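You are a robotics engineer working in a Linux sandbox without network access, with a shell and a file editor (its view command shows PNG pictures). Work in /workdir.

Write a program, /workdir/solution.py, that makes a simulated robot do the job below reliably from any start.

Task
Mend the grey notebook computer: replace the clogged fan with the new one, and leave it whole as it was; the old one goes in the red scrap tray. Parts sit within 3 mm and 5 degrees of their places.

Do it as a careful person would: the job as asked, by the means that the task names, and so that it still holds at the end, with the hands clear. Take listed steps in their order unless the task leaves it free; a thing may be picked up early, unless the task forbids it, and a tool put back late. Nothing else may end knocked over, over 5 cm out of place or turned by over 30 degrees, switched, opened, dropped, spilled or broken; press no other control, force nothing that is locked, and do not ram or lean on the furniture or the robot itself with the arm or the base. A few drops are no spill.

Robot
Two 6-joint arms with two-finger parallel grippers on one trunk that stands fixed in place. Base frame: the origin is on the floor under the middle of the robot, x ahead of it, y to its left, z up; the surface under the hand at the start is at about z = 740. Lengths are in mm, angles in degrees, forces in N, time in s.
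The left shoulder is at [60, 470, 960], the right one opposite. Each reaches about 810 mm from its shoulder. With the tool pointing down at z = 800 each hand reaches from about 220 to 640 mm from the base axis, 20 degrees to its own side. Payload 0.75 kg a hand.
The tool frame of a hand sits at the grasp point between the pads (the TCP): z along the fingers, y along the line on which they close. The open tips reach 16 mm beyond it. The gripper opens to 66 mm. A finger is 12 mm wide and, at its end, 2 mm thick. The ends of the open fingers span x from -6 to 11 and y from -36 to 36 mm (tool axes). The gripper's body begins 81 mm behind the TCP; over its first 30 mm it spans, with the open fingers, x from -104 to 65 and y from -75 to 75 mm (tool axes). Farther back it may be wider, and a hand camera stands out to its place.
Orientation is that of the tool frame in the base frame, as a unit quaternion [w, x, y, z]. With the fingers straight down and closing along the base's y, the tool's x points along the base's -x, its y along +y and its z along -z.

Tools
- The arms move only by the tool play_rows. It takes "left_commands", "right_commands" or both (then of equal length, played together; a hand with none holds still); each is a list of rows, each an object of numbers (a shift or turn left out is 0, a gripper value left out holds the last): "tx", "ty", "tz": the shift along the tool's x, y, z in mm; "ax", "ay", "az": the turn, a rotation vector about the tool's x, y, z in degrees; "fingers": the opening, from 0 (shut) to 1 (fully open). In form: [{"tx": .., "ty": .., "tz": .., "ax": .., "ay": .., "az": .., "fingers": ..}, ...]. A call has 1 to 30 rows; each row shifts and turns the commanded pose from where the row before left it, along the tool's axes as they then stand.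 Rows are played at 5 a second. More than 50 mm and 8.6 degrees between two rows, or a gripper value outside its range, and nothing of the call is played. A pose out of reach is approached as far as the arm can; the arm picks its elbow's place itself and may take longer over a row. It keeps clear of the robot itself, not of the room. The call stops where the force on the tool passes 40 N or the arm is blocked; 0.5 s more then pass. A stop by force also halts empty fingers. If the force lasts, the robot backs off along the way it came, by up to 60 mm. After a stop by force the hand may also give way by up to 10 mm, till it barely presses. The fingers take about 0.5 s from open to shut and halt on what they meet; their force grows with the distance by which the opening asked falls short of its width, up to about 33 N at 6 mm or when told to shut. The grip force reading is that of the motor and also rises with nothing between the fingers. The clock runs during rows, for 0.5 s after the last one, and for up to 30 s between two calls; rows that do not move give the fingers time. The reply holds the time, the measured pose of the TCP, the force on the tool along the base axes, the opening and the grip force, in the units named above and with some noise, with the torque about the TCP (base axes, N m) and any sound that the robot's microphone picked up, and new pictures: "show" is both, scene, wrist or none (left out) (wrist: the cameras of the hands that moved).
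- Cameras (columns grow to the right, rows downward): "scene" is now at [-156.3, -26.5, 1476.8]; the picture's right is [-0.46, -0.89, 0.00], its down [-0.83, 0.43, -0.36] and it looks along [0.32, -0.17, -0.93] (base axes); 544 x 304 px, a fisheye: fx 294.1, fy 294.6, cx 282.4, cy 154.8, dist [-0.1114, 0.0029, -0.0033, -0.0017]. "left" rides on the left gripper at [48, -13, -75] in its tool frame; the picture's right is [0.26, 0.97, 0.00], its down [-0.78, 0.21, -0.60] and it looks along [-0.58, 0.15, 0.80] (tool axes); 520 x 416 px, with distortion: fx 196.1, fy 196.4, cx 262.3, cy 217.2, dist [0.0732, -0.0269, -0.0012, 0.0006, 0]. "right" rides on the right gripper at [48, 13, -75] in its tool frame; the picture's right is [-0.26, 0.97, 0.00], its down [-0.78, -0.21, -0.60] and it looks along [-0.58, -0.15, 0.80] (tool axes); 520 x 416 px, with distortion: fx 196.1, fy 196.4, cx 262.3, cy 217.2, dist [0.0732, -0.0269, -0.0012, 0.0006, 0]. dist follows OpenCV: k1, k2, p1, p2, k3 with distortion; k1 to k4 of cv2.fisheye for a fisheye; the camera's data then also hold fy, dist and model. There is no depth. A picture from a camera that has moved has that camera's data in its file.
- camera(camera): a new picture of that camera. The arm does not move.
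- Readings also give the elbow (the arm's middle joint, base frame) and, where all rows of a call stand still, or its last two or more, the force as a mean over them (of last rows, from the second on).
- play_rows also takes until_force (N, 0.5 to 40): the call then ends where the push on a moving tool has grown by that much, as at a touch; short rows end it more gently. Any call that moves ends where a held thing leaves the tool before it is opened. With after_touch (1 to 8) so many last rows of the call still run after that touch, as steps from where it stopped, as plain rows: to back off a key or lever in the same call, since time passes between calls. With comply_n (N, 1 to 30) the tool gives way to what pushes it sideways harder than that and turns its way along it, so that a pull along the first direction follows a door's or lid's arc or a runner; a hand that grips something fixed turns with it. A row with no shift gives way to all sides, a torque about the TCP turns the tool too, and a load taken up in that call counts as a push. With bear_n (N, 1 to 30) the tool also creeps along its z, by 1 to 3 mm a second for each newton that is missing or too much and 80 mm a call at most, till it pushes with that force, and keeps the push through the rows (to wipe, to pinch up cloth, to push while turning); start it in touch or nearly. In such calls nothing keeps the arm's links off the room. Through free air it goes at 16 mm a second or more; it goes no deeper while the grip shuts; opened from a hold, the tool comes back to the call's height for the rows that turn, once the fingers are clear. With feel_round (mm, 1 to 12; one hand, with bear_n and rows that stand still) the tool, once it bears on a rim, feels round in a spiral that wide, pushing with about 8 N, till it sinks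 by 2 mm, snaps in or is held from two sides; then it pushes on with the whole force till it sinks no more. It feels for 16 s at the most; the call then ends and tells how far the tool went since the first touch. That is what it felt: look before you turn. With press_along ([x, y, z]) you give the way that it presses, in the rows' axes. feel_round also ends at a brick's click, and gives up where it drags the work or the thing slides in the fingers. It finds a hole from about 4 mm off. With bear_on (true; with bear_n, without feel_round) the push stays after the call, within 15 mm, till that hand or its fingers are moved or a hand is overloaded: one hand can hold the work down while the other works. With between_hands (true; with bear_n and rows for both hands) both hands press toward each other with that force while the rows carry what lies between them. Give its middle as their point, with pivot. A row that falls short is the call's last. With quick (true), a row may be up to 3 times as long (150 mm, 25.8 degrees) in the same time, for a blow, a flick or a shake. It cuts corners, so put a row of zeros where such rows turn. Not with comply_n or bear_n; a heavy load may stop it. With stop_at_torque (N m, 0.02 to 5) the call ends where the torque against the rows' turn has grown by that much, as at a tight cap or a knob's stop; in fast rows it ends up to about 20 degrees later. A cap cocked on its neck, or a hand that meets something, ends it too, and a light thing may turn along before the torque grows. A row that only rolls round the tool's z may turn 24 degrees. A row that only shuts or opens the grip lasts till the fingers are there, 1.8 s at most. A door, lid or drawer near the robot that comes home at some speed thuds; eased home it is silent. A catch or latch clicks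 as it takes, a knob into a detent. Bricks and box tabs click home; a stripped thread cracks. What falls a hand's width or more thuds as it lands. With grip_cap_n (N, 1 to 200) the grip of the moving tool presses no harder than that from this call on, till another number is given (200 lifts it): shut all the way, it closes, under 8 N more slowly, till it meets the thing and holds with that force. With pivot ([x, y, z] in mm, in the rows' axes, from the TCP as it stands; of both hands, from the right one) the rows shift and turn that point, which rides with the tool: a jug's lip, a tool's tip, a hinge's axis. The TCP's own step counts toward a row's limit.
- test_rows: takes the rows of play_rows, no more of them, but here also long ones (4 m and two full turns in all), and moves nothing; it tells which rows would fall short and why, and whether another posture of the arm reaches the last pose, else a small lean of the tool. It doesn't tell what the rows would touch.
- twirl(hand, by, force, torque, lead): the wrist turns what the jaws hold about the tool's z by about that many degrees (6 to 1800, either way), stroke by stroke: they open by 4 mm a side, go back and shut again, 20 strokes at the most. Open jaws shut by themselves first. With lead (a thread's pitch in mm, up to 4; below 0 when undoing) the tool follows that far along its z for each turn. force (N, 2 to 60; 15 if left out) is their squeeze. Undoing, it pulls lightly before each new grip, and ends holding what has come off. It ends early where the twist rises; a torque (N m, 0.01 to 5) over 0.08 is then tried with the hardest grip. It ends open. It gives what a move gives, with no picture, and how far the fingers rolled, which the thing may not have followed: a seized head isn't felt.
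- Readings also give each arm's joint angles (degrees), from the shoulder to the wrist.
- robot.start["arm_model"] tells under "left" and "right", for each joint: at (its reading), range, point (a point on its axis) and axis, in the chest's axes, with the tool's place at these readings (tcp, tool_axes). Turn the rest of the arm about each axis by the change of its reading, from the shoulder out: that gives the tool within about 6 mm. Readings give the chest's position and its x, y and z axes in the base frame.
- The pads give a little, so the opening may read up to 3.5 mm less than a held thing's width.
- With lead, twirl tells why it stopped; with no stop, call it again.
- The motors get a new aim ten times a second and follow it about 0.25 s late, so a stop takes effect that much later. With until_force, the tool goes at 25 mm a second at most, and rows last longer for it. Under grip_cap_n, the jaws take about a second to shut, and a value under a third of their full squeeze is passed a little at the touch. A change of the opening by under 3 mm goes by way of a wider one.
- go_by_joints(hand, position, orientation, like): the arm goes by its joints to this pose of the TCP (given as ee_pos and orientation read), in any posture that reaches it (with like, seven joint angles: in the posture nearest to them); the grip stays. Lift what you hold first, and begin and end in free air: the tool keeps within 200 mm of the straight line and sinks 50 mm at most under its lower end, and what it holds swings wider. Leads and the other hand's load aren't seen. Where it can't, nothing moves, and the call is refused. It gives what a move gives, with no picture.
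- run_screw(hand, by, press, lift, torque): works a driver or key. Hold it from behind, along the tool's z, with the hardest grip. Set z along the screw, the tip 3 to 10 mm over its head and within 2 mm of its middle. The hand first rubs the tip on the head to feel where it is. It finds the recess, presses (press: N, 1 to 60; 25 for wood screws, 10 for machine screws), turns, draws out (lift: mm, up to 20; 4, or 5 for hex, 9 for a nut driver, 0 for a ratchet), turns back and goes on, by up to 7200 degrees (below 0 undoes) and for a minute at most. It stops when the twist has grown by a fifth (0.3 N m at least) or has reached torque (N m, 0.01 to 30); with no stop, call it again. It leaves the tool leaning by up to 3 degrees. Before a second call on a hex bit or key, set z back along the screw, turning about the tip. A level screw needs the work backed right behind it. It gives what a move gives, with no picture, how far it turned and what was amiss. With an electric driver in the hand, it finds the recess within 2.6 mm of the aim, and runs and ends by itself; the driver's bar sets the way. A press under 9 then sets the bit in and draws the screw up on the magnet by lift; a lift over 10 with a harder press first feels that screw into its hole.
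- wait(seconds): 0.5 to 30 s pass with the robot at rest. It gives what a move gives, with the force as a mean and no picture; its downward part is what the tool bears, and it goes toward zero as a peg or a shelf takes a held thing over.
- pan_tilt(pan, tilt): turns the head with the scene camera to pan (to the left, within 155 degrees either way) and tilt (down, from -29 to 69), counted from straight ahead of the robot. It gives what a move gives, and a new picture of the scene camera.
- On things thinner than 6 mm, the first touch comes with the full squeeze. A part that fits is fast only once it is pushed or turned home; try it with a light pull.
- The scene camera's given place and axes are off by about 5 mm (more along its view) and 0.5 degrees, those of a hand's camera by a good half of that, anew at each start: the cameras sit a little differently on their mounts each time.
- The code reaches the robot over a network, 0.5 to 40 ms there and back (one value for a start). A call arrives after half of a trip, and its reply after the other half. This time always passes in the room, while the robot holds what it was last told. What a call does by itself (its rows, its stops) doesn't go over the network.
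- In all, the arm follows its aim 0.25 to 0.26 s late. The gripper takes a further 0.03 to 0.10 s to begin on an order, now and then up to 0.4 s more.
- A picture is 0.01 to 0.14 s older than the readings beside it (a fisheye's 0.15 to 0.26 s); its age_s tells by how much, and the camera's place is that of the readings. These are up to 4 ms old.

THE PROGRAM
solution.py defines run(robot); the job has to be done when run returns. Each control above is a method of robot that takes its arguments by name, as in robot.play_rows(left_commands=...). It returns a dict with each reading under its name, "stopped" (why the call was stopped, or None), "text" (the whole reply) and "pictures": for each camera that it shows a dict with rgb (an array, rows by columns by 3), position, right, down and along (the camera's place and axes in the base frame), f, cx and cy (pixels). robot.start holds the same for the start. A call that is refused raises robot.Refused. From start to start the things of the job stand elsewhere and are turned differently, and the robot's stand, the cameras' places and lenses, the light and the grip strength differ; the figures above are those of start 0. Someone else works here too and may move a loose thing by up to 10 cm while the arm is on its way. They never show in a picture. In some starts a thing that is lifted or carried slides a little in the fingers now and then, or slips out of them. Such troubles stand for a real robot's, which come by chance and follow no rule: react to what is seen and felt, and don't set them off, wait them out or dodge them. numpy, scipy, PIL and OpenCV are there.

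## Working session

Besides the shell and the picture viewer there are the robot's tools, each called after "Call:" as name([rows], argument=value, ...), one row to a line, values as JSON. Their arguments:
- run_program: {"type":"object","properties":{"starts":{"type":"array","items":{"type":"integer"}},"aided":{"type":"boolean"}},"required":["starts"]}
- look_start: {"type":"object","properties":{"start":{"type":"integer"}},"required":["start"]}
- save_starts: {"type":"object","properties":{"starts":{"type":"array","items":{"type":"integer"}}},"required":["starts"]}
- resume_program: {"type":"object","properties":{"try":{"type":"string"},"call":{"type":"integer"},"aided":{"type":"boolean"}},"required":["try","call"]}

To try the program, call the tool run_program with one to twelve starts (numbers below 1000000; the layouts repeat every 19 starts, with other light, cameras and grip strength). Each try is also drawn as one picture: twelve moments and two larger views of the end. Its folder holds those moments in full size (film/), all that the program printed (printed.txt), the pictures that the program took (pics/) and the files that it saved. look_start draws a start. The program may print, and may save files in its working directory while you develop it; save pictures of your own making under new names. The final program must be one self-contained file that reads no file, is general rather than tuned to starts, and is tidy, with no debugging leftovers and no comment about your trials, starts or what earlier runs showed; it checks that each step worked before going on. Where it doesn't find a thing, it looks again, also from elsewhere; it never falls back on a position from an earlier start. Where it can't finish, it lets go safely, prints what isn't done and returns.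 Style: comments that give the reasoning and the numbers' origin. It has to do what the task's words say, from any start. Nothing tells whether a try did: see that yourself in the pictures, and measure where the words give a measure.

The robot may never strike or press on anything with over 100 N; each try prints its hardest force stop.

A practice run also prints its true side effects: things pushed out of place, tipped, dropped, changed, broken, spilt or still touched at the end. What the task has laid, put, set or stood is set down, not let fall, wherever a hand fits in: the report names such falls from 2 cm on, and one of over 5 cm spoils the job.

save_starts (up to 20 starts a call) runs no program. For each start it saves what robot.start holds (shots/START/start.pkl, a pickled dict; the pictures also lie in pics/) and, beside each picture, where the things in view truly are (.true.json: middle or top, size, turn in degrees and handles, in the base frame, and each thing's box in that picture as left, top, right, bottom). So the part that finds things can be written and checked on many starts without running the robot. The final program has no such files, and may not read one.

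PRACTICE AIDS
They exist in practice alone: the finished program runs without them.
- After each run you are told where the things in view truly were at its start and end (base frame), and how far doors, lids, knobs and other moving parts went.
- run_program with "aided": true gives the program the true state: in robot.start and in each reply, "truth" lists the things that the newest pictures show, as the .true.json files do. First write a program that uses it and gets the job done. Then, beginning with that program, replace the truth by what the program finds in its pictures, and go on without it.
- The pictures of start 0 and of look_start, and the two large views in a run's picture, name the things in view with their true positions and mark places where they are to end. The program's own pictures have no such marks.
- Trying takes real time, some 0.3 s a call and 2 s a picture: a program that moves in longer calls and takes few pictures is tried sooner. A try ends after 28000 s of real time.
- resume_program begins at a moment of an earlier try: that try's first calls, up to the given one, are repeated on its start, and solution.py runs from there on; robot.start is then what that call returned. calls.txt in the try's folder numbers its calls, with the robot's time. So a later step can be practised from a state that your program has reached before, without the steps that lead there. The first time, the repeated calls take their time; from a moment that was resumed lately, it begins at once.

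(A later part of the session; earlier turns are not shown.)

```bash
cd /workdir; ls -la; ls src runs; cat src/a_geom.py; cat src/b_vision.py
```

```text
total 400764
drwxr-xr-x  7 agent agent      4096 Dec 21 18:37 .
drwxr-xr-x 22 root  root       4096 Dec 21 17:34 ..
-rw-r--r--  1 agent agent     13878 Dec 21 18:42 G_nb.pkl
-rw-r--r--  1 agent agent      3732 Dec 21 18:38 ba.py
-rw-r--r--  1 agent agent      4918 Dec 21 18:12 base.py
-rw-r--r--  1 agent agent      1957 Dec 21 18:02 dv.py
-rw-r--r--  1 agent agent      1617 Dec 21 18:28 dv2.py
-rw-r--r--  1 agent agent      1575 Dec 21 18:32 fing.pkl
-rw-r--r--  1 agent agent      2022 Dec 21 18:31 fing.py
-rw-r--r--  1 agent agent       684 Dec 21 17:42 mont.py
-rw-r--r--  1 agent agent      3923 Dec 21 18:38 nb.py
-rw-r--r--  1 agent agent 410276775 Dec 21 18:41 obs_nb.pkl
drwxr-xr-x  2 agent agent      4096 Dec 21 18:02 pics
-rw-r--r--  1 agent agent      1213 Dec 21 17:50 plot.py
drwxr-xr-x 18 agent agent      4096 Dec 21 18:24 runs
drwxr-xr-x 21 agent agent      4096 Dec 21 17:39 shots
-rw-r--r--  1 agent agent      5986 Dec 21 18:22 solution.py
drwxr-xr-x  2 agent agent      4096 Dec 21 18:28 src
drwxr-xr-x  3 agent agent      4096 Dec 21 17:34 start0
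-rw-r--r--  1 agent agent       442 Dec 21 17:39 tabl.py
runs:
002_start1
003_start0
004_start0
004_start1
005_start0
006_start0
007_start0
008_start0
009_start1
009_start12
009_start15
009_start17
009_start2
009_start4
009_start6
009_start7

src:
a_geom.py
b_vision.py
import cv2
import numpy as np
from scipy.spatial.transform import Rotation


# ------------------------------------------------------------------ poses
# A pose is a 4 x 4 matrix; lengths are in mm and angles in degrees throughout.

def shift(x=0.0, y=0.0, z=0.0):
    pose = np.eye(4)
    pose[:3, 3] = x, y, z
    return pose


def turn(x=0.0, y=0.0, z=0.0):
    """The turn by a rotation vector."""
    pose = np.eye(4)
    pose[:3, :3] = cv2.Rodrigues(np.radians([x, y, z]))[0]
    return pose


def step(six):
    """The pose that is three shifts and a rotation vector away."""
    return shift(*six[:3]) @ turn(*six[3:])


def six_of(pose):
    """The inverse of step."""
    return np.r_[pose[:3, 3], Rotation.from_matrix(pose[:3, :3]).as_rotvec(degrees=True)]


def inv(pose):
    back = np.eye(4)
    back[:3, :3] = pose[:3, :3].T
    back[:3, 3] = -pose[:3, :3].T @ pose[:3, 3]
    return back


def apply(pose, points):
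    return np.asarray(points, float) @ pose[:3, :3].T + pose[:3, 3]


def yaw_of(pose):
    return np.degrees(np.arctan2(pose[1, 0], pose[0, 0]))


def tilt_of(pose):
    return np.degrees(np.arccos(np.clip(pose[2, 2], -1, 1)))


def flat(x, y, z, yaw=0.0):
    """The pose of a thing that lies level."""
    return shift(x, y, z) @ turn(z=yaw)


def length(vector):
    return float(np.linalg.norm(vector))


# ------------------------------------------------------------------ pictures

class View:
    """One picture: its lens, the pose given for its camera, and the planes edges are sought in."""

    def __init__(self, picture):
        self.lens = picture
        self.given = shift(*picture['position'])
        axes = np.column_stack([picture['right'], picture['down'], picture['along']])
        self.given[:3, :3] = Rotation.from_matrix(axes).as_matrix()
        rgb = cv2.GaussianBlur(picture['rgb'].astype(np.float32), (0, 0), 0.6)
        r, g, b = cv2.split(rgb)
        self.grey = (r + g + b) / 3
        # Colour differences, so that neither a shadow nor the lamp's strength counts as an edge.
        self.planes = [self.grey, g - (r + b) / 2, b - r, r - (g + b) / 2]
        # Contrast is judged against the brightness round about; the 12 levels keep the grain of
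        # dark places from counting.
        self.level = cv2.GaussianBlur(self.grey, (0, 0), 4) + 12
        self.free = np.ones(self.grey.shape, np.uint8)

    def pixels(self, points):
        """Where points, given in the camera's frame, show; far outside if they do not."""
        lens = self.lens
        depth = np.maximum(points[..., 2], 1e-3)
        x, y = points[..., 0] / depth, points[..., 1] / depth
        r2 = x * x + y * y
        if lens['model'] == 'fisheye':
            r = np.sqrt(r2) + 1e-9
            angle = np.arctan(r)
            gain = angle * np.polyval(np.r_[lens['dist'][::-1], 1.0], angle * angle) / r
            x, y, valid = x * gain, y * gain, angle < 1.2
        else:
            k1, k2, p1, p2, k3 = lens['dist']
            gain = 1 + r2 * (k1 + r2 * (k2 + r2 * k3))
            x, y = (x * gain + 2 * p1 * x * y + p2 * (r2 + 2 * x * x),
                    y * gain + 2 * p2 * x * y + p1 * (r2 + 2 * y * y))
            valid = r2 < 2.8  # farther out the lens polynomial folds back into the picture
        at = np.stack([lens['f'] * x + lens['cx'], lens['fy'] * y + lens['cy']], -1)
        return np.where(valid[..., None], at, -999.0)

    def cover(self, pose, solids, margin=3):
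        """A copy of self.free without what these convex solids, at this pose, hide."""
        hidden = np.zeros_like(self.free)
        for corners in solids:
            points = apply(pose, corners)
            rays = points[:, :2] / np.maximum(points[:, 2:], 1.0)
            hull = cv2.convexHull(rays.astype(np.float32))[:, 0]
            # The lens bends straight sides, so they are drawn in short pieces.
            ring = np.concatenate([np.linspace(a, b, 12) for a, b in zip(hull, np.roll(hull, -1, 0))])
            radius = np.linalg.norm(ring, axis=1, keepdims=True)
            rim = self.pixels(np.c_[ring / np.maximum(1, radius / 1.6), np.ones(len(ring))])
            rim += ring * self.lens['f'] * np.maximum(0, 1 - 1.6 / radius)
            cv2.fillPoly(hidden, [np.round(rim).astype(np.int32)], 1)
        hidden = cv2.dilate(hidden, np.ones((2 * margin + 1,) * 2, np.uint8))
        return self.free & (1 - hidden)


def sample(plane, at):
    """A plane's values at these pixels; 0 outside the picture."""
    flat_at = at.reshape(-1, 2).astype(np.float32)
    rows = -(-len(flat_at) // 1024)  # cv2.remap takes no side longer than 32767
    grid = np.resize(flat_at, (rows, 1024, 2))
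    values = cv2.remap(plane, grid[..., 0], grid[..., 1], cv2.INTER_LINEAR)
    return values.ravel()[:len(flat_at)].reshape(at.shape[:-1])


# ------------------------------------------------------------------ shapes

GREY, GREEN, BLUE, RED = range(4)  # the planes of a View
DARK_LINE = 0                      # an edge's sense is else +1 or -1: the plane rises or falls outward


class Shape:
    """Short pieces of the edges that a thing shows, in the thing's own frame."""

    def __init__(self):
        self.table = np.zeros((0, 12))

    def path(self, points, sense, plane=GREY, every=4.0, drop=0.0, ends=0.5, outward=None):
        """Add a polyline whose outer side is on its right, seen from above.

        drop is the height of the wall under it: where that wall faces the camera, its foot is the
        outline. With a drop of nan the edge is left out there.
        """
        points = np.asarray(points, float)
        run = np.r_[0, np.cumsum(np.linalg.norm(np.diff(points, axis=0), axis=1))]
        count = max(1, int(round(run[-1] / every)))
        for s in (np.arange(count) + ends) / (count - 1 + 2 * ends) * run[-1]:
            k = min(np.searchsorted(run, s, 'right'), len(run) - 1)
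            along = (points[k] - points[k - 1]) / (run[k] - run[k - 1])
            out = np.cross(along, [0, 0, 1.0]) if outward is None else np.array(outward, float)
            row = np.r_[points[k - 1] + along * (s - run[k - 1]), along, out / length(out),
                        sense, plane, drop]
            self.table = np.vstack([self.table, row])
        return self

    def box(self, x0, x1, y0, y1, z, sense, **how):
        corners = [(x0, y0, z), (x1, y0, z), (x1, y1, z), (x0, y1, z), (x0, y0, z)]
        for side in zip(corners, corners[1:]):
            self.path(side, sense, ends=0.8, **how)
        return self

    def arc(self, x, y, z, radius, sense, start=0, end=360, **how):
        angles = np.radians(np.linspace(start, end, 91))
        return self.path(np.c_[x + radius * np.cos(angles), y + radius * np.sin(angles),
                               np.full(91, z)], sense, **how)

    def dot(self, x, y, z):
        """A dark spot: it is a dark line whichever way it is crossed."""
        for dx, dy in ((1, 0), (0, 1), (0.7, 0.7), (0.7, -0.7)):
            self.path([(x - dx, y - dy, z), (x + dx, y + dy, z)], DARK_LINE)
        return self

    def plus(self, other, pose=np.eye(4)):
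        moved = other.table.copy()
        moved[:, :3] = apply(pose, moved[:, :3])
        moved[:, 3:6] = moved[:, 3:6] @ pose[:3, :3].T
        moved[:, 6:9] = moved[:, 6:9] @ pose[:3, :3].T
        both = Shape()
        both.table = np.vstack([self.table, moved])
        return both

    def seen(self, view, pose, free):
        """The pieces in sight at this pose (thing to camera): points, pixels, outward normals in
        the picture, senses and planes."""
        rows = self.table
        points = rows[:, :3].copy()
        facing = np.sum((inv(pose)[:3, 3] - points) * rows[:, 6:9], 1) > 0
        points[:, 2] -= np.where(facing, np.nan_to_num(rows[:, 11]), 0)
        at, ahead, out = (view.pixels(apply(pose, points + offset))
                          for offset in (0, 0.1 * rows[:, 3:6], 0.1 * rows[:, 6:9]))
        normal = (ahead - at)[:, ::-1] * [1, -1]
        normal /= np.linalg.norm(normal, axis=1, keepdims=True) + 1e-12
        normal *= np.sign(np.sum(normal * (out - at), 1))[:, None]
        height, width = free.shape
        keep = (at > 4).all(1) & (at < [width - 5, height - 5]).all(1)
        keep &= ~(facing & np.isnan(rows[:, 11]))
        keep[keep] = free[at[keep, 1].astype(int), at[keep, 0].astype(int)] > 0
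        return points[keep], at[keep], normal[keep], rows[keep, 9], rows[keep, 10]


def find_edges(view, at, normal, sense, plane, reach):
    """For each piece, how many pixels outward the picture has its edge, and whether it has one."""
    offsets = np.arange(-reach - 2, reach + 2.01, 0.5)
    across = at[:, None] + offsets[None, :, None] * normal[:, None]
    along = (normal[:, ::-1] * [1, -1])[:, None]
    profile = np.zeros(across.shape[:2])
    for k in np.unique(plane):
        these = plane == k
        profile[these] = sum(sample(view.planes[int(k)], across[these] + side * along[these])
                             for side in (-1, 0, 1)) / 3
    profile /= sample(view.level, at)[:, None]
    rise = (profile[:, 5:-1] - profile[:, 1:-5]) * sense[:, None]
    dip = (profile[:, 6:] + profile[:, :-6]) / 2 - profile[:, 3:-3]
    response = np.where((sense == DARK_LINE)[:, None], 2 * dip, rise)
    before, here, after = response[:, :-2], response[:, 1:-1], response[:, 2:]
    offsets = offsets[4:-4]
    # Of the peaks take the strongest, but prefer near ones: vent slots all look alike.
    merit = np.sqrt(np.maximum(here, 0)) * (1 - 0.6 * np.abs(offsets) / reach)
    merit = np.where((here >= before) & (here > after), merit, 0)
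    pick = np.arange(len(at)), merit.argmax(1)
    bend = np.minimum(before[pick] - 2 * here[pick] + after[pick], -1e-9)
    fine = np.clip(0.25 * (before[pick] - after[pick]) / bend, -0.25, 0.25)
    # 3 % of contrast is above the grain and below the faintest seam.
    return offsets[pick[1]] + fine, (merit[pick] > 0) & (here[pick] > 0.03)


class Fit:
    """A pose (thing to camera), how many pieces were in sight, and the share found on their place."""

    def __init__(self, pose, count, share):
        self.pose, self.count, self.share = pose, count, share


def refine(view, shape, before, after, spread, free, start=np.zeros(6), reaches=(5, 3, 2, 2)):
    """Fit the pose before @ step(d) @ after to the picture's edges; spread is the prior on d."""
    d = np.array(start, float)
    prior = np.diag(1 / np.square(spread))
    for reach in reaches:
        points, at, normal, sense, plane = shape.seen(view, before @ step(d) @ after, free)
        if len(points) < 12:
            return Fit(before @ step(d) @ after, len(points), 0.0)
        offset, found = find_edges(view, at, normal, sense, plane, reach)
        goal = np.sum(at * normal, 1) + offset

        def miss(six):
            return goal - np.sum(view.pixels(apply(before @ step(six) @ after, points)) * normal, 1)

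        for _ in range(4):
            error = miss(d)
            slope = np.column_stack([(error - miss(d + 0.01 * e)) / 0.01 for e in np.eye(6)])
            # Cauchy weights. Neighbouring pieces err alike, so each counts as a whole pixel unsure.
            weight = found / (1 + (error / (0.3 * reach)) ** 2)
            d += np.linalg.solve(slope.T @ (slope * weight[:, None]) + prior,
                                 slope.T @ (weight * error) - prior @ d)
    return Fit(before @ step(d) @ after, len(points), float(np.mean(found & (np.abs(miss(d)) < 1.2))))


def likeliest(view, shape, before, after, trials, free, blur, count):
    """Of many trial steps d, those few that lay the shape's light-dark edges best on the picture's."""
    points, _, normal, sense, plane = shape.seen(view, before @ step(trials.mean(0)) @ after, free)
    usable = np.flatnonzero(sense != DARK_LINE)
    if len(usable) < 12:
        return []
    usable = usable[::1 + len(usable) // 200]
    turns = Rotation.from_rotvec(trials[:, 3:], degrees=True).as_matrix()
    moved = np.einsum('tij,nj->tni', turns, apply(after, points[usable])) + trials[:, None, :3]
    at = view.pixels(apply(before, moved))
    score = np.zeros(len(trials))
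    for k in np.unique(plane[usable]):
        these = plane[usable] == k
        smooth = cv2.GaussianBlur(view.planes[int(k)], (0, 0), blur)
        outward = normal[usable][these] * sense[usable][these, None]
        rise = sum(sample(np.gradient(smooth, axis=1 - axis) * blur * free / view.level,
                          at[:, these]) * outward[:, axis] for axis in (0, 1))
        score += np.tanh(rise / 0.06).sum(1)  # one strong edge must not outvote many fair ones
    return trials[np.argsort(-score)[:count]]


def grid(*axes):
    return np.stack(np.meshgrid(*axes, indexing='ij'), -1).reshape(-1, len(axes)).astype(float)


def span(half, every):
    return np.arange(-half, half + every / 2, every)
```

```bash
cd /workdir; cat base.py; cat dv2.py; cat nb.py; cat ba.py; cat fing.py
```

```text
import numpy as np, cv2, pickle
from scipy.spatial.transform import Rotation as Rot
np.set_printoptions(precision=2,suppress=True,linewidth=200)
def quat_R(q):
    return Rot.from_quat([q[1],q[2],q[3],q[0]]).as_matrix()
DOWN=np.diag([-1.,1.,-1.])
def Rz(a):
    c,s=np.cos(np.radians(a)),np.sin(np.radians(a)); return np.array([[c,-s,0],[s,c,0],[0,0,1.]])
def Ry(a):
    c,s=np.cos(np.radians(a)),np.sin(np.radians(a)); return np.array([[c,0,s],[0,1.,0],[-s,0,c]])
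def Rx(a):
    c,s=np.cos(np.radians(a)),np.sin(np.radians(a)); return np.array([[1.,0,0],[0,c,-s],[0,s,c]])
def rotvec(R): return Rot.from_matrix(R).as_rotvec()
def rotm(v): return cv2.Rodrigues(np.asarray(v,float))[0]
def fk(side,q):
    sg=1 if side=='left' else -1
    R=Rz(-sg*q[0])@Ry(q[1]); p=np.array([60,470*sg,960.])+R@[60,0,300]
    R=R@Ry(q[2]); p=p+R@[0,0,300]
    R=R@Rz(-sg*q[3])@Ry(q[4]); p=p+R@[0,0,199.75]
    return p,R@Rz(-sg*q[5])
def ik(side,p,R,q):
    q=np.array(q,float)
    def err(q):
        a,B=fk(side,q); return np.r_[p-a,200*rotvec(R@B.T)]
    for i in range(30):
        e=err(q)
        if np.abs(e).max()<1e-3: break
        J=np.stack([(e-err(q+1e-3*np.eye(6)[k]))/1e-3 for k in range(6)],1)
        q=q+np.clip(np.linalg.solve(J.T@J+1e-6*np.eye(6),J.T@e),-15,15)
    return q
def joints(r,side): return np.delete(np.array(r[side+'_joint angles'],float),2)
LOG=[]
class Arm:
    def __init__(s,robot,side):
        s.robot=robot; s.side=side; s.take(robot.start)
        s.pc,s.Rc=s.p,s.R; s.qc=s.q.copy()
        s.lo=np.array([-.12,.1,-.35,-.2,-.2,-.15]); s.hi=np.array([.2,2.2,.5,.15,.35,.3])
    def take(s,r):
        s.last=r; s.p=np.array(r[s.side+'_ee_pos'],float); s.R=quat_R(r[s.side+'_orientation'])
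        s.q=ik(s.side,s.p,s.R,joints(r,s.side)); s.w=r[s.side+'_width']
    def play(s,qs,fingers=None,rest=0,**kw):
        rows=[]
        for q in qs:
            p,R=fk(s.side,q); t=s.Rc.T@(p-s.pc); a=np.degrees(rotvec(s.Rc.T@R))
            rows.append(dict(zip(('tx','ty','tz','ax','ay','az'),map(float,np.r_[t,a]))))
            s.pc,s.Rc,s.qc=p,R,q
        rows+=[{} for i in range(rest)]
        if fingers is not None: rows[0]['fingers']=float(fingers/66)
        for i in range(0,len(rows),30):
            r=s.robot.play_rows(**{s.side+'_commands':rows[i:i+30]},**kw)
            if r['stopped']: print('STOP',r['stopped'])
            if 'heard' in r['text']: print('HEARD',r['text'].split('heard')[1],[k for k in r if 'hea' in k])
        s.take(r)
    def move(s,p,R,step=35,turn=6,fingers=None,rest=1,learn=True):
        p=np.array(p,float); rv=rotvec(R@s.R.T)
        n=max(1,int(np.ceil(max(np.linalg.norm(p-s.p)/step,np.degrees(np.linalg.norm(rv))/turn))))
        path=[s.q]
        for i in range(1,n+1): path.append(ik(s.side,s.p+(p-s.p)*i/n,rotm(rv*i/n)@s.R,path[-1]))
        lag=s.q-s.qc; qs=[]; q0=s.q.copy()
        for i in range(1,n+1):
            d=path[i]-path[i-1]
            new=np.where(d>.03,s.lo,np.where(d<-.03,s.hi,lag))
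            if i==1 and np.abs(new-lag).max()>.6: qs.append(path[0]-new)
            lag=new; qs.append(path[i]-lag)
        s.play(qs,fingers,rest)
        if learn:
            e=s.q-s.qc; mv=s.q-q0
            up=(d>.03)&(mv>.1); dn=(d<-.03)&(mv<-.1)
            s.lo=np.where(up,.6*s.lo+.4*e,s.lo); s.hi=np.where(dn,.6*s.hi+.4*e,s.hi)
            
        LOG.append((s.side,p,R,s.qc,s.q,{k:v for k,v in s.last.items() if k not in('pictures','truth','text')}))
        return s.p-p,np.degrees(rotvec(s.R@R.T))
    def go(s,p,R,tol=1.0,tries=3,**kw):
        out=[]
        for i in range(tries):
            e,a=s.move(p,R,**kw); out.append(e)
            if np.linalg.norm(e)<tol and np.linalg.norm(a)<.7: break
        print(s.side,np.array(p),'errs',*out,'rot',a,'F',s.last[s.side+'_contact_force'],'w',s.w)
    def grip(s,w,rest=3):
        s.play([],w,rest); print(s.side,'grip',s.w,s.last[s.side+'_grasp_force'],s.p)
    def pic(s,tag=''):
        r=s.robot.camera(camera=s.side); P=r['pictures'][s.side]
        PICS.append(dict(P,side=s.side,tag=tag,p=s.p,R=s.R,q=s.q,qc=s.qc,w=s.w,truth=r.get('truth')))
        return P
PICS=[]
def dump():
    pickle.dump(dict(log=LOG,pics=PICS),open('data.pkl','wb'))
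def truth(r,name):
    t=r['truth']; t=t['things'] if isinstance(t,dict) else t
    for x in t:
        if x['name']==name and 'centre' in x: return np.array(x['centre']),x['yaw']
def sync(a,p,R):
    x,y,z,w=Rot.from_matrix(R).as_quat()
    r=a.robot.go_by_joints(hand=a.side,position=[float(v) for v in p],orientation=[w,x,y,z],like=a.last[a.side+'_joint angles'])
    a.take(r); a.pc,a.Rc=np.array(p,float),R; a.qc=ik(a.side,a.pc,R,a.q); print('sync',a.p-p,a.q-a.qc,r['time'],r['stopped'],r['text'].split('head pan')[1])

def down(a,xy,O,z0,z1,step=2,fmax=9):
    z=z0
    while z>z1:
        z-=step; a.move([xy[0],xy[1],z],O,learn=False); F=a.last[a.side+'_contact_force']; print('  ',z,a.p,F)
        if F[2]>fmax: break
import pickle,glob,json,time
for f in sorted(glob.glob('/workdir/src/[abc]_*.py')): exec(open(f).read())
np.set_printoptions(precision=2,suppress=True,linewidth=200)
def T(p,R):
    M=np.eye(4); M[:3,:3]=R; M[:3,3]=p; return M
def save(f,im): cv2.imwrite(f,im[:,:,::-1])
def tile(ims,cols,f):
    ims=list(ims)
    while len(ims)%cols: ims.append(np.zeros_like(ims[0]))
    save(f,np.vstack([np.hstack(ims[i:i+cols]) for i in range(0,len(ims),cols)]))
def draw(view,items,s=1.,free=None,txt='',crop=None,gamma=.75):
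    im=(255*(view.lens['rgb']/255.)**gamma).astype(np.uint8)
    if free is not None: im[free==0]=im[free==0]*[1,.7,.7]+[0,0,0]
    im=cv2.resize(im,None,fx=s,fy=s,interpolation=cv2.INTER_CUBIC)
    for it in items:
        shape,pose=it[:2]; fr=it[2] if len(it)>2 else (view.free if free is None else free)
        pts,at,n,se,pl=shape.seen(view,pose,fr)
        if len(pts)==0: continue
        off,found=find_edges(view,at,n,se,pl,2)
        for a,o,f in zip(at,off,found):
            cv2.circle(im,tuple(np.round(((a+.5)*s-.5)*16).astype(int)),16 if s>1.5 else 10,(0,255,0) if f and abs(o)<1.2 else (255,0,0),-1,cv2.LINE_AA,4)
    if crop is not None:
        (x,y),h=crop; x=int(np.clip(x*s-h,0,im.shape[1]-2*h)); y=int(np.clip(y*s-h,0,im.shape[0]-2*h)); im=im[y:y+2*h,x:x+2*h].copy()
    cv2.putText(im,txt,(3,14),0,.45,(255,255,0),1,cv2.LINE_AA)
    return im
def pics(run): return pickle.load(open(f'/workdir/runs/{run}/data.pkl','rb'))['pics']
CAL=['009_start%d'%s for s in (1,2,4,7,12,15,17)]
def tru(P,name):
    for x in P['truth']:
        if x['name']==name and 'centre' in x: return x
exec(open('dv2.py').read())
from scipy.optimize import least_squares
from fing import fshape, MN
FG,FM=pickle.load(open('fing.pkl','rb'))
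def finger_solids(w):
    out=[]
    for sd in (-1,1):
        def sec(z,x0,x1,t0,t1): return [(x,sd*(w/2+t),z) for x in (x0,x1) for t in (t0,t1)]
        out.append(np.array(sec(16,-2,10,0,2.5)+sec(-35,-19,20,4,23)))
        out.append(np.array(sec(-35,-19,20,4,23)+sec(-42,-20,27,4,27)+sec(-62,-24,27,4,27)+sec(-80,-24,20,-2,27)))
    return out
G0={'ox': 122, 'oy': 175, 'oz': -0.5, 'sx': 106.58, 'sy': 160.74, 's2x': -10.63, 's2y': 15.4, 's3x': -10.39, 's3y': 160.85, 'v0': 21.3, 'vp': 6.03, 'vx0': 67.3, 'vx1': 99.3, 'lx0': -22.58, 'lx1': 6.0, 'ly0': 47.76, 'ly1': 123.61, 'bx0': -106.65, 'bx1': -36.36, 'by0': -109.53, 'by1': 109.4, 'fx0': -100.62, 'fx1': -91.07, 'fy0': 118.86, 'fy1': 158.74, 'fz': 2.69, 'tx0': 29.32, 'tx1': 40.93, 'ty0': 71.36, 'ty1': 130.7, 'tz': 8.79, 'hx': 53.5, 'hy': 67.5, 'hs0': -40.4, 'hp': 5.39, 'hxa': 12.86, 'hxb': 40.46, 'hxc': -12.93, 'hxd': -40.54, 'rx': 6.03, 'ry': 30.29, 'rz': 8.32, 'sx2': -108.84, 'sy2': -161,'gx':53.5,'gy':67.5}
class Sh(Shape):
    def path(self,points,sense,plane=GREY,every=4.0,**k):
        L=np.sum(np.linalg.norm(np.diff(np.array(points,float),axis=0),axis=1))
        i=self.i=getattr(self,'i',-1)+1
        c=self.cnt.setdefault(i,max(1,int(round(L/every))))
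        return Shape.path(self,points,sense,plane,every=L/c,**k)
CNT={}
def mk(name):
    s=Sh(); s.cnt=CNT.setdefault(name,{}); return s
class A: 
    def __init__(s,d): s.__dict__.update(d)
def body(G):
    g=A(G); s=mk('body')
    for a,b in [((g.ox,-160),(g.ox,160)),((107,g.oy),(-107,g.oy)),((-g.ox,160),(-g.ox,-160)),((-107,-g.oy),(107,-g.oy))]:
        s.path([(*a,g.oz),(*b,g.oz)],1,GREEN,every=10,drop=np.nan)
    for x in (g.sx2,g.sx):
        for y in (g.sy2,g.sy): s.dot(x,y,0)
    s.dot(g.s2x,g.s2y,0).dot(g.s3x,g.s3y,0)
    for k in range(22): 
        y=g.v0+k*g.vp; s.path([(g.vx0+2,y,0),(g.vx1-2,y,0)],0,every=14)
        if k%2==0: s.path([(g.vx1,y-.5,0),(g.vx1,y+.5,0)],1); s.path([(g.vx0,y+.5,0),(g.vx0,y-.5,0)],1)
    s.box(g.lx0,g.lx1,g.ly0,g.ly1,0,-1,every=5)
    s.box(g.bx0,g.bx1,g.by0,g.by1,0,0,every=5)
    s.box(g.fx0,g.fx1,g.fy0,g.fy1,g.fz,1,drop=g.fz).box(g.fx0,g.fx1,-g.fy1,-g.fy0,g.fz,1,drop=g.fz)
    s.box(g.tx0,g.tx1,g.ty0,g.ty1,g.tz,1,drop=g.tz)
    return s
def rim(G):
    g=A(G); return mk('rim').box(35-g.hx,35+g.hx,-75-g.hy,-75+g.hy,0,1)
def hatch(G):
    g=A(G); s=mk('hatch')
    for k in range(16):
        for a,b in ((g.hxa,g.hxb),(g.hxd,g.hxc)):
            y=g.hs0+k*g.hp
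            s.path([(a+2,y,0),(b-2,y,0)],0,every=8)
            s.path([(b,y-.5,0),(b,y+.5,0)],1); s.path([(a,y+.5,0),(a,y-.5,0)],1)
    s.box(-g.rx,g.rx,-g.ry,g.ry,g.rz,1,drop=g.rz)
    return s
def whole(G,closed): return body(G).plus(hatch(G),shift(35,-75,0)).plus(mk('seam').box(-G['gx'],G['gx'],-G['gy'],G['gy'],0,0,every=6),shift(35,-75,0)) if closed else body(G).plus(rim(G))
def locate(P,NB,sh,mount):
    v=View(P); tool=v.given@inv(MN[P['side']]); v.free=v.cover(inv(mount),finger_solids(P['w']))
    before,after=inv(mount),inv(tool)@NB
    tr=grid(span(12,4),span(12,4),[-6,0,6],span(6,2),span(6,2),span(6,2)); tr=tr[np.random.default_rng(0).random(len(tr))<.3]
    best=None
    for d in likeliest(v,sh,before,after,tr,v.free,3,4):
        f=refine(v,sh,before,after,[10,10,10,5,5,5],v.free,d,(8,5,3,2,2))
        if best is None or f.share>best.share: best=f
    return v,best,tool
if __name__=='__main__':
    ims=[]
    for r in CAL[:3]:
        for P in [p for p in pics(r) if p['tag']=='nb'][:6:2]:
            c=tru(P,'grey notebook computer')['centre']; t=time.time()
            sh=whole(G0,True); v,f,tool=locate(P,shift(c[0],c[1],778),sh,step(FM[r,P['side']])@MN[P['side']])
            ims.append(draw(v,[(sh,f.pose)],1.2,v.free,'%.2f %d %.1fs'%(f.share,f.count,time.time()-t)))
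    tile(ims[:6],3,'pics/o.png')
from nb import *
def points_of(sh,pose):
    rows=sh.table; p=rows[:,:3].copy(); facing=np.sum((inv(pose)[:3,3]-p)*rows[:,6:9],1)>0
    return facing
def ba(obs,G,names,builders,reaches,prior=3.,spread=None):
    # obs: list of dict(v,pose,kind)
    G=dict(G); Gs=dict(G)
    for reach in reaches:
        shs={k:[b(G)]+[b(dict(G,**{n:G[n]+.01})) for n in names] for k,b in builders.items()}
        H=np.eye(len(names))/prior**2; b=-np.array([G[n]-Gs[n] for n in names])/prior**2; keep=[]; E=[]
        for o in obs:
            v,pose=o['v'],o['pose']; S=shs[o['kind']]; fr=o.get('free',v.free)
            pts,at,n,se,pl=S[0].seen(v,pose,fr)
            fac=points_of(S[0],pose); full=lambda s:s.table[:,:3]-np.outer(np.where(fac,np.nan_to_num(s.table[:,11]),0),[0,0,1])
            P0=full(S[0]); idx=np.array([np.argmin(np.abs(P0-p).sum(1)) for p in pts])
            off,f=find_edges(v,at,n,se,pl,reach); w=f/(1+(off/(.3*reach))**2)
            pr=lambda pose,p:np.sum(v.pixels(apply(pose,p))*n,1); u0=pr(pose,pts)
            Jp=np.column_stack([(pr(pose@step(.01*e),pts)-u0)/.01 for e in np.eye(6)])
            Jg=np.column_stack([(pr(pose,full(s)[idx])-u0)/.01 for s in S[1:]])
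            sp=np.array(o.get('spread',[50]*6),float); Pm=np.diag(1/sp**2); d0=six_of(inv(o.setdefault('pose0',pose))@pose)
            Hp=Jp.T@(Jp*w[:,None])+Pm; B=Jp.T@(Jg*w[:,None]); bp=Jp.T@(w*off)-Pm@d0; Hi=np.linalg.inv(Hp)
            H+=Jg.T@(Jg*w[:,None])-B.T@Hi@B; b+=Jg.T@(w*off)-B.T@Hi@bp; keep.append((Hi,B,bp)); o['share']=np.mean(f&(np.abs(off)<1.2)); o['rms']=np.sqrt(np.sum(w*off**2)/w.sum())
        dg=np.linalg.solve(H,b)
        for n,d in zip(names,dg): G[n]+=d
        for o,(Hi,B,bp) in zip(obs,keep): o['pose']=o['pose']@step(Hi@(bp-B@dg))
        print(reach,np.mean([o['share'] for o in obs]).round(3),np.mean([o['rms'] for o in obs]).round(3))
    print({k:round(float(x),2) for k,x in G.items()})
    return G
def ortho(v,pose,x0,x1,y0,y1,z,s,free=None):
    xs=np.arange(x1,x0,-1/s); ys=np.arange(y1,y0,-1/s)
    X=np.stack([*np.meshgrid(xs,ys,indexing='ij'),np.full((len(xs),len(ys)),z)],-1)
    u=v.pixels(apply(pose,X)).astype(np.float32)
    im=cv2.remap(v.lens['rgb'],u[...,0],u[...,1],cv2.INTER_CUBIC); m=cv2.remap(v.free if free is None else free,u[...,0],u[...,1],cv2.INTER_NEAREST)
    res=np.minimum(np.linalg.norm(np.gradient(u,axis=0),axis=-1),np.linalg.norm(np.gradient(u,axis=1),axis=-1))
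    return im,m*np.minimum(res,2)**4
from dv import gridify
if __name__=='__main__':
    obs=[]
    for r in CAL:
        nbp=[p for p in pics(r) if p['tag']=='nb']
        for i in range(10):
            P=nbp[i]; c=tru(P,'grey notebook computer')['centre']
            v,f,tool=locate(P,shift(c[0],c[1],778),whole(G0,True),step(FM[r,P['side']])@MN[P['side']])
            print(round(f.share,2),end=' ')
            if f.share>.7: obs.append(dict(v=v,pose=f.pose,kind='c',r=r,i=i,tool=tool,c=c,q=P['q'],qc=P['qc']))
    for P in pics('008_start0')[-9:]:
        v,f,tool=locate(P,shift(340,175,778),whole(G0,False),MN['left']); print(round(f.share,2),end='; ')
        if f.share>.45: obs.append(dict(v=v,pose=f.pose,kind='o',r='0'))
    for o in obs: o['v'].lens.pop('truth')
    pickle.dump(obs,open('obs_nb.pkl','wb'))
    names=[k for k in G0 if k not in('ox','oy')]
    G=ba(obs,G0,names,dict(c=lambda G:whole(G,True),o=lambda G:whole(G,False)),(3,3,2,2,2))
    pickle.dump((G,[o['pose'] for o in obs]),open('G_nb.pkl','wb'))
    raise SystemExit
    acc=0;W=0
    for o in obs:
        if o['kind']=='c':
            im,w=ortho(o['v'],o['pose'],-130,130,-185,185,0,5); acc=acc+im*w[...,None]; W=W+w
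    im=(acc/(W[...,None]+1e-9)).astype(np.uint8); save('pics/o.png',gridify(im,-130,130,-185,185,5,10))
exec(open('dv2.py').read())
from scipy.optimize import least_squares
def segs(g): return [((g[0],g[1],13),(g[2],g[3],-8),10,(1,1,0)),((g[4],g[5],12),(g[6],g[7],-35),16,(-1,-1,0)),((7,g[8],g[10]),(1,g[9],g[10]),5,(0,-1,1))]
def pts_of(g,w):
    out=[]
    for sd in (-1,1):
        for a,b,c,_ in segs(g):
            p=np.array(a)+np.outer((np.arange(c)+.5)/c,np.subtract(b,a)); p[:,1]=sd*(w/2+p[:,1]); out.append(p)
    return np.vstack(out)
def fshape(g,w):
    s=Shape()
    for sd in (-1,1):
        P=lambda x,t,z:(x,sd*(w/2+t),z)
        for a,b,c,o in segs(g): s.path([P(*a),P(*b)],1,every=length(np.subtract(a,b))/c,outward=np.array(o)*[1,sd,1])
    return s
MN={'left':step([48.36,-12.89,-74.49,-31.15,-23.98,72.43]),'right':step([48.31,12.68,-75.53,-25.69,-33.37,100.79])}
if __name__=='__main__':
    D=[(r,P['side'],View(P),P['w']) for r in CAL for P in pics(r) if P['tag']=='finger' and P['w']>30]
    keys=sorted({(r,s) for r,s,_,_ in D})
    g=np.array([10,1.5,14.6,9,-1.5,0,-10,2,0,0,16.]); m=np.zeros((len(keys),6)); G=len(g)
    for it,reach in enumerate((12,8,6,4,4,3,2,2)):
        obs=[]
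        for r,s,v,w in D:
            k=keys.index((r,s)); sh=fshape(g,w); pose=inv(step(m[k])@MN[s])
            pts,at,n,se,pl=sh.seen(v,pose,v.free); assert len(pts)==len(sh.table)
            off,f=find_edges(v,at,n,se,pl,reach); obs.append((k,s,v,w,n,np.sum(at*n,1)+off,f))
        def res(x):
            g=x[:G]; m=x[G:].reshape(-1,6); out=[(m/[2,2,2,.3,.3,.3]).ravel()*.5,[(g[10]-16)/1,(g[8]-g[9])*5]]
            for k,s,v,w,n,goal,f in obs:
                e=goal-np.sum(v.pixels(apply(inv(step(m[k])@MN[s]),pts_of(g,w)))*n,1); c=.3*reach
                out.append(f*np.sign(e)*c*np.sqrt(np.log1p((e/c)**2)))
            return np.concatenate(out)
        x=least_squares(res,np.r_[g,m.ravel()],max_nfev=5).x; g=x[:G]; m=x[G:].reshape(-1,6); print(reach,g,np.std(res(x)[len(keys)*6+2:]))
    print(m,m[::2].mean(0),m[1::2].mean(0),m.std(0))
    pickle.dump((g,dict(zip(keys,m))),open('fing.pkl','wb'))
```

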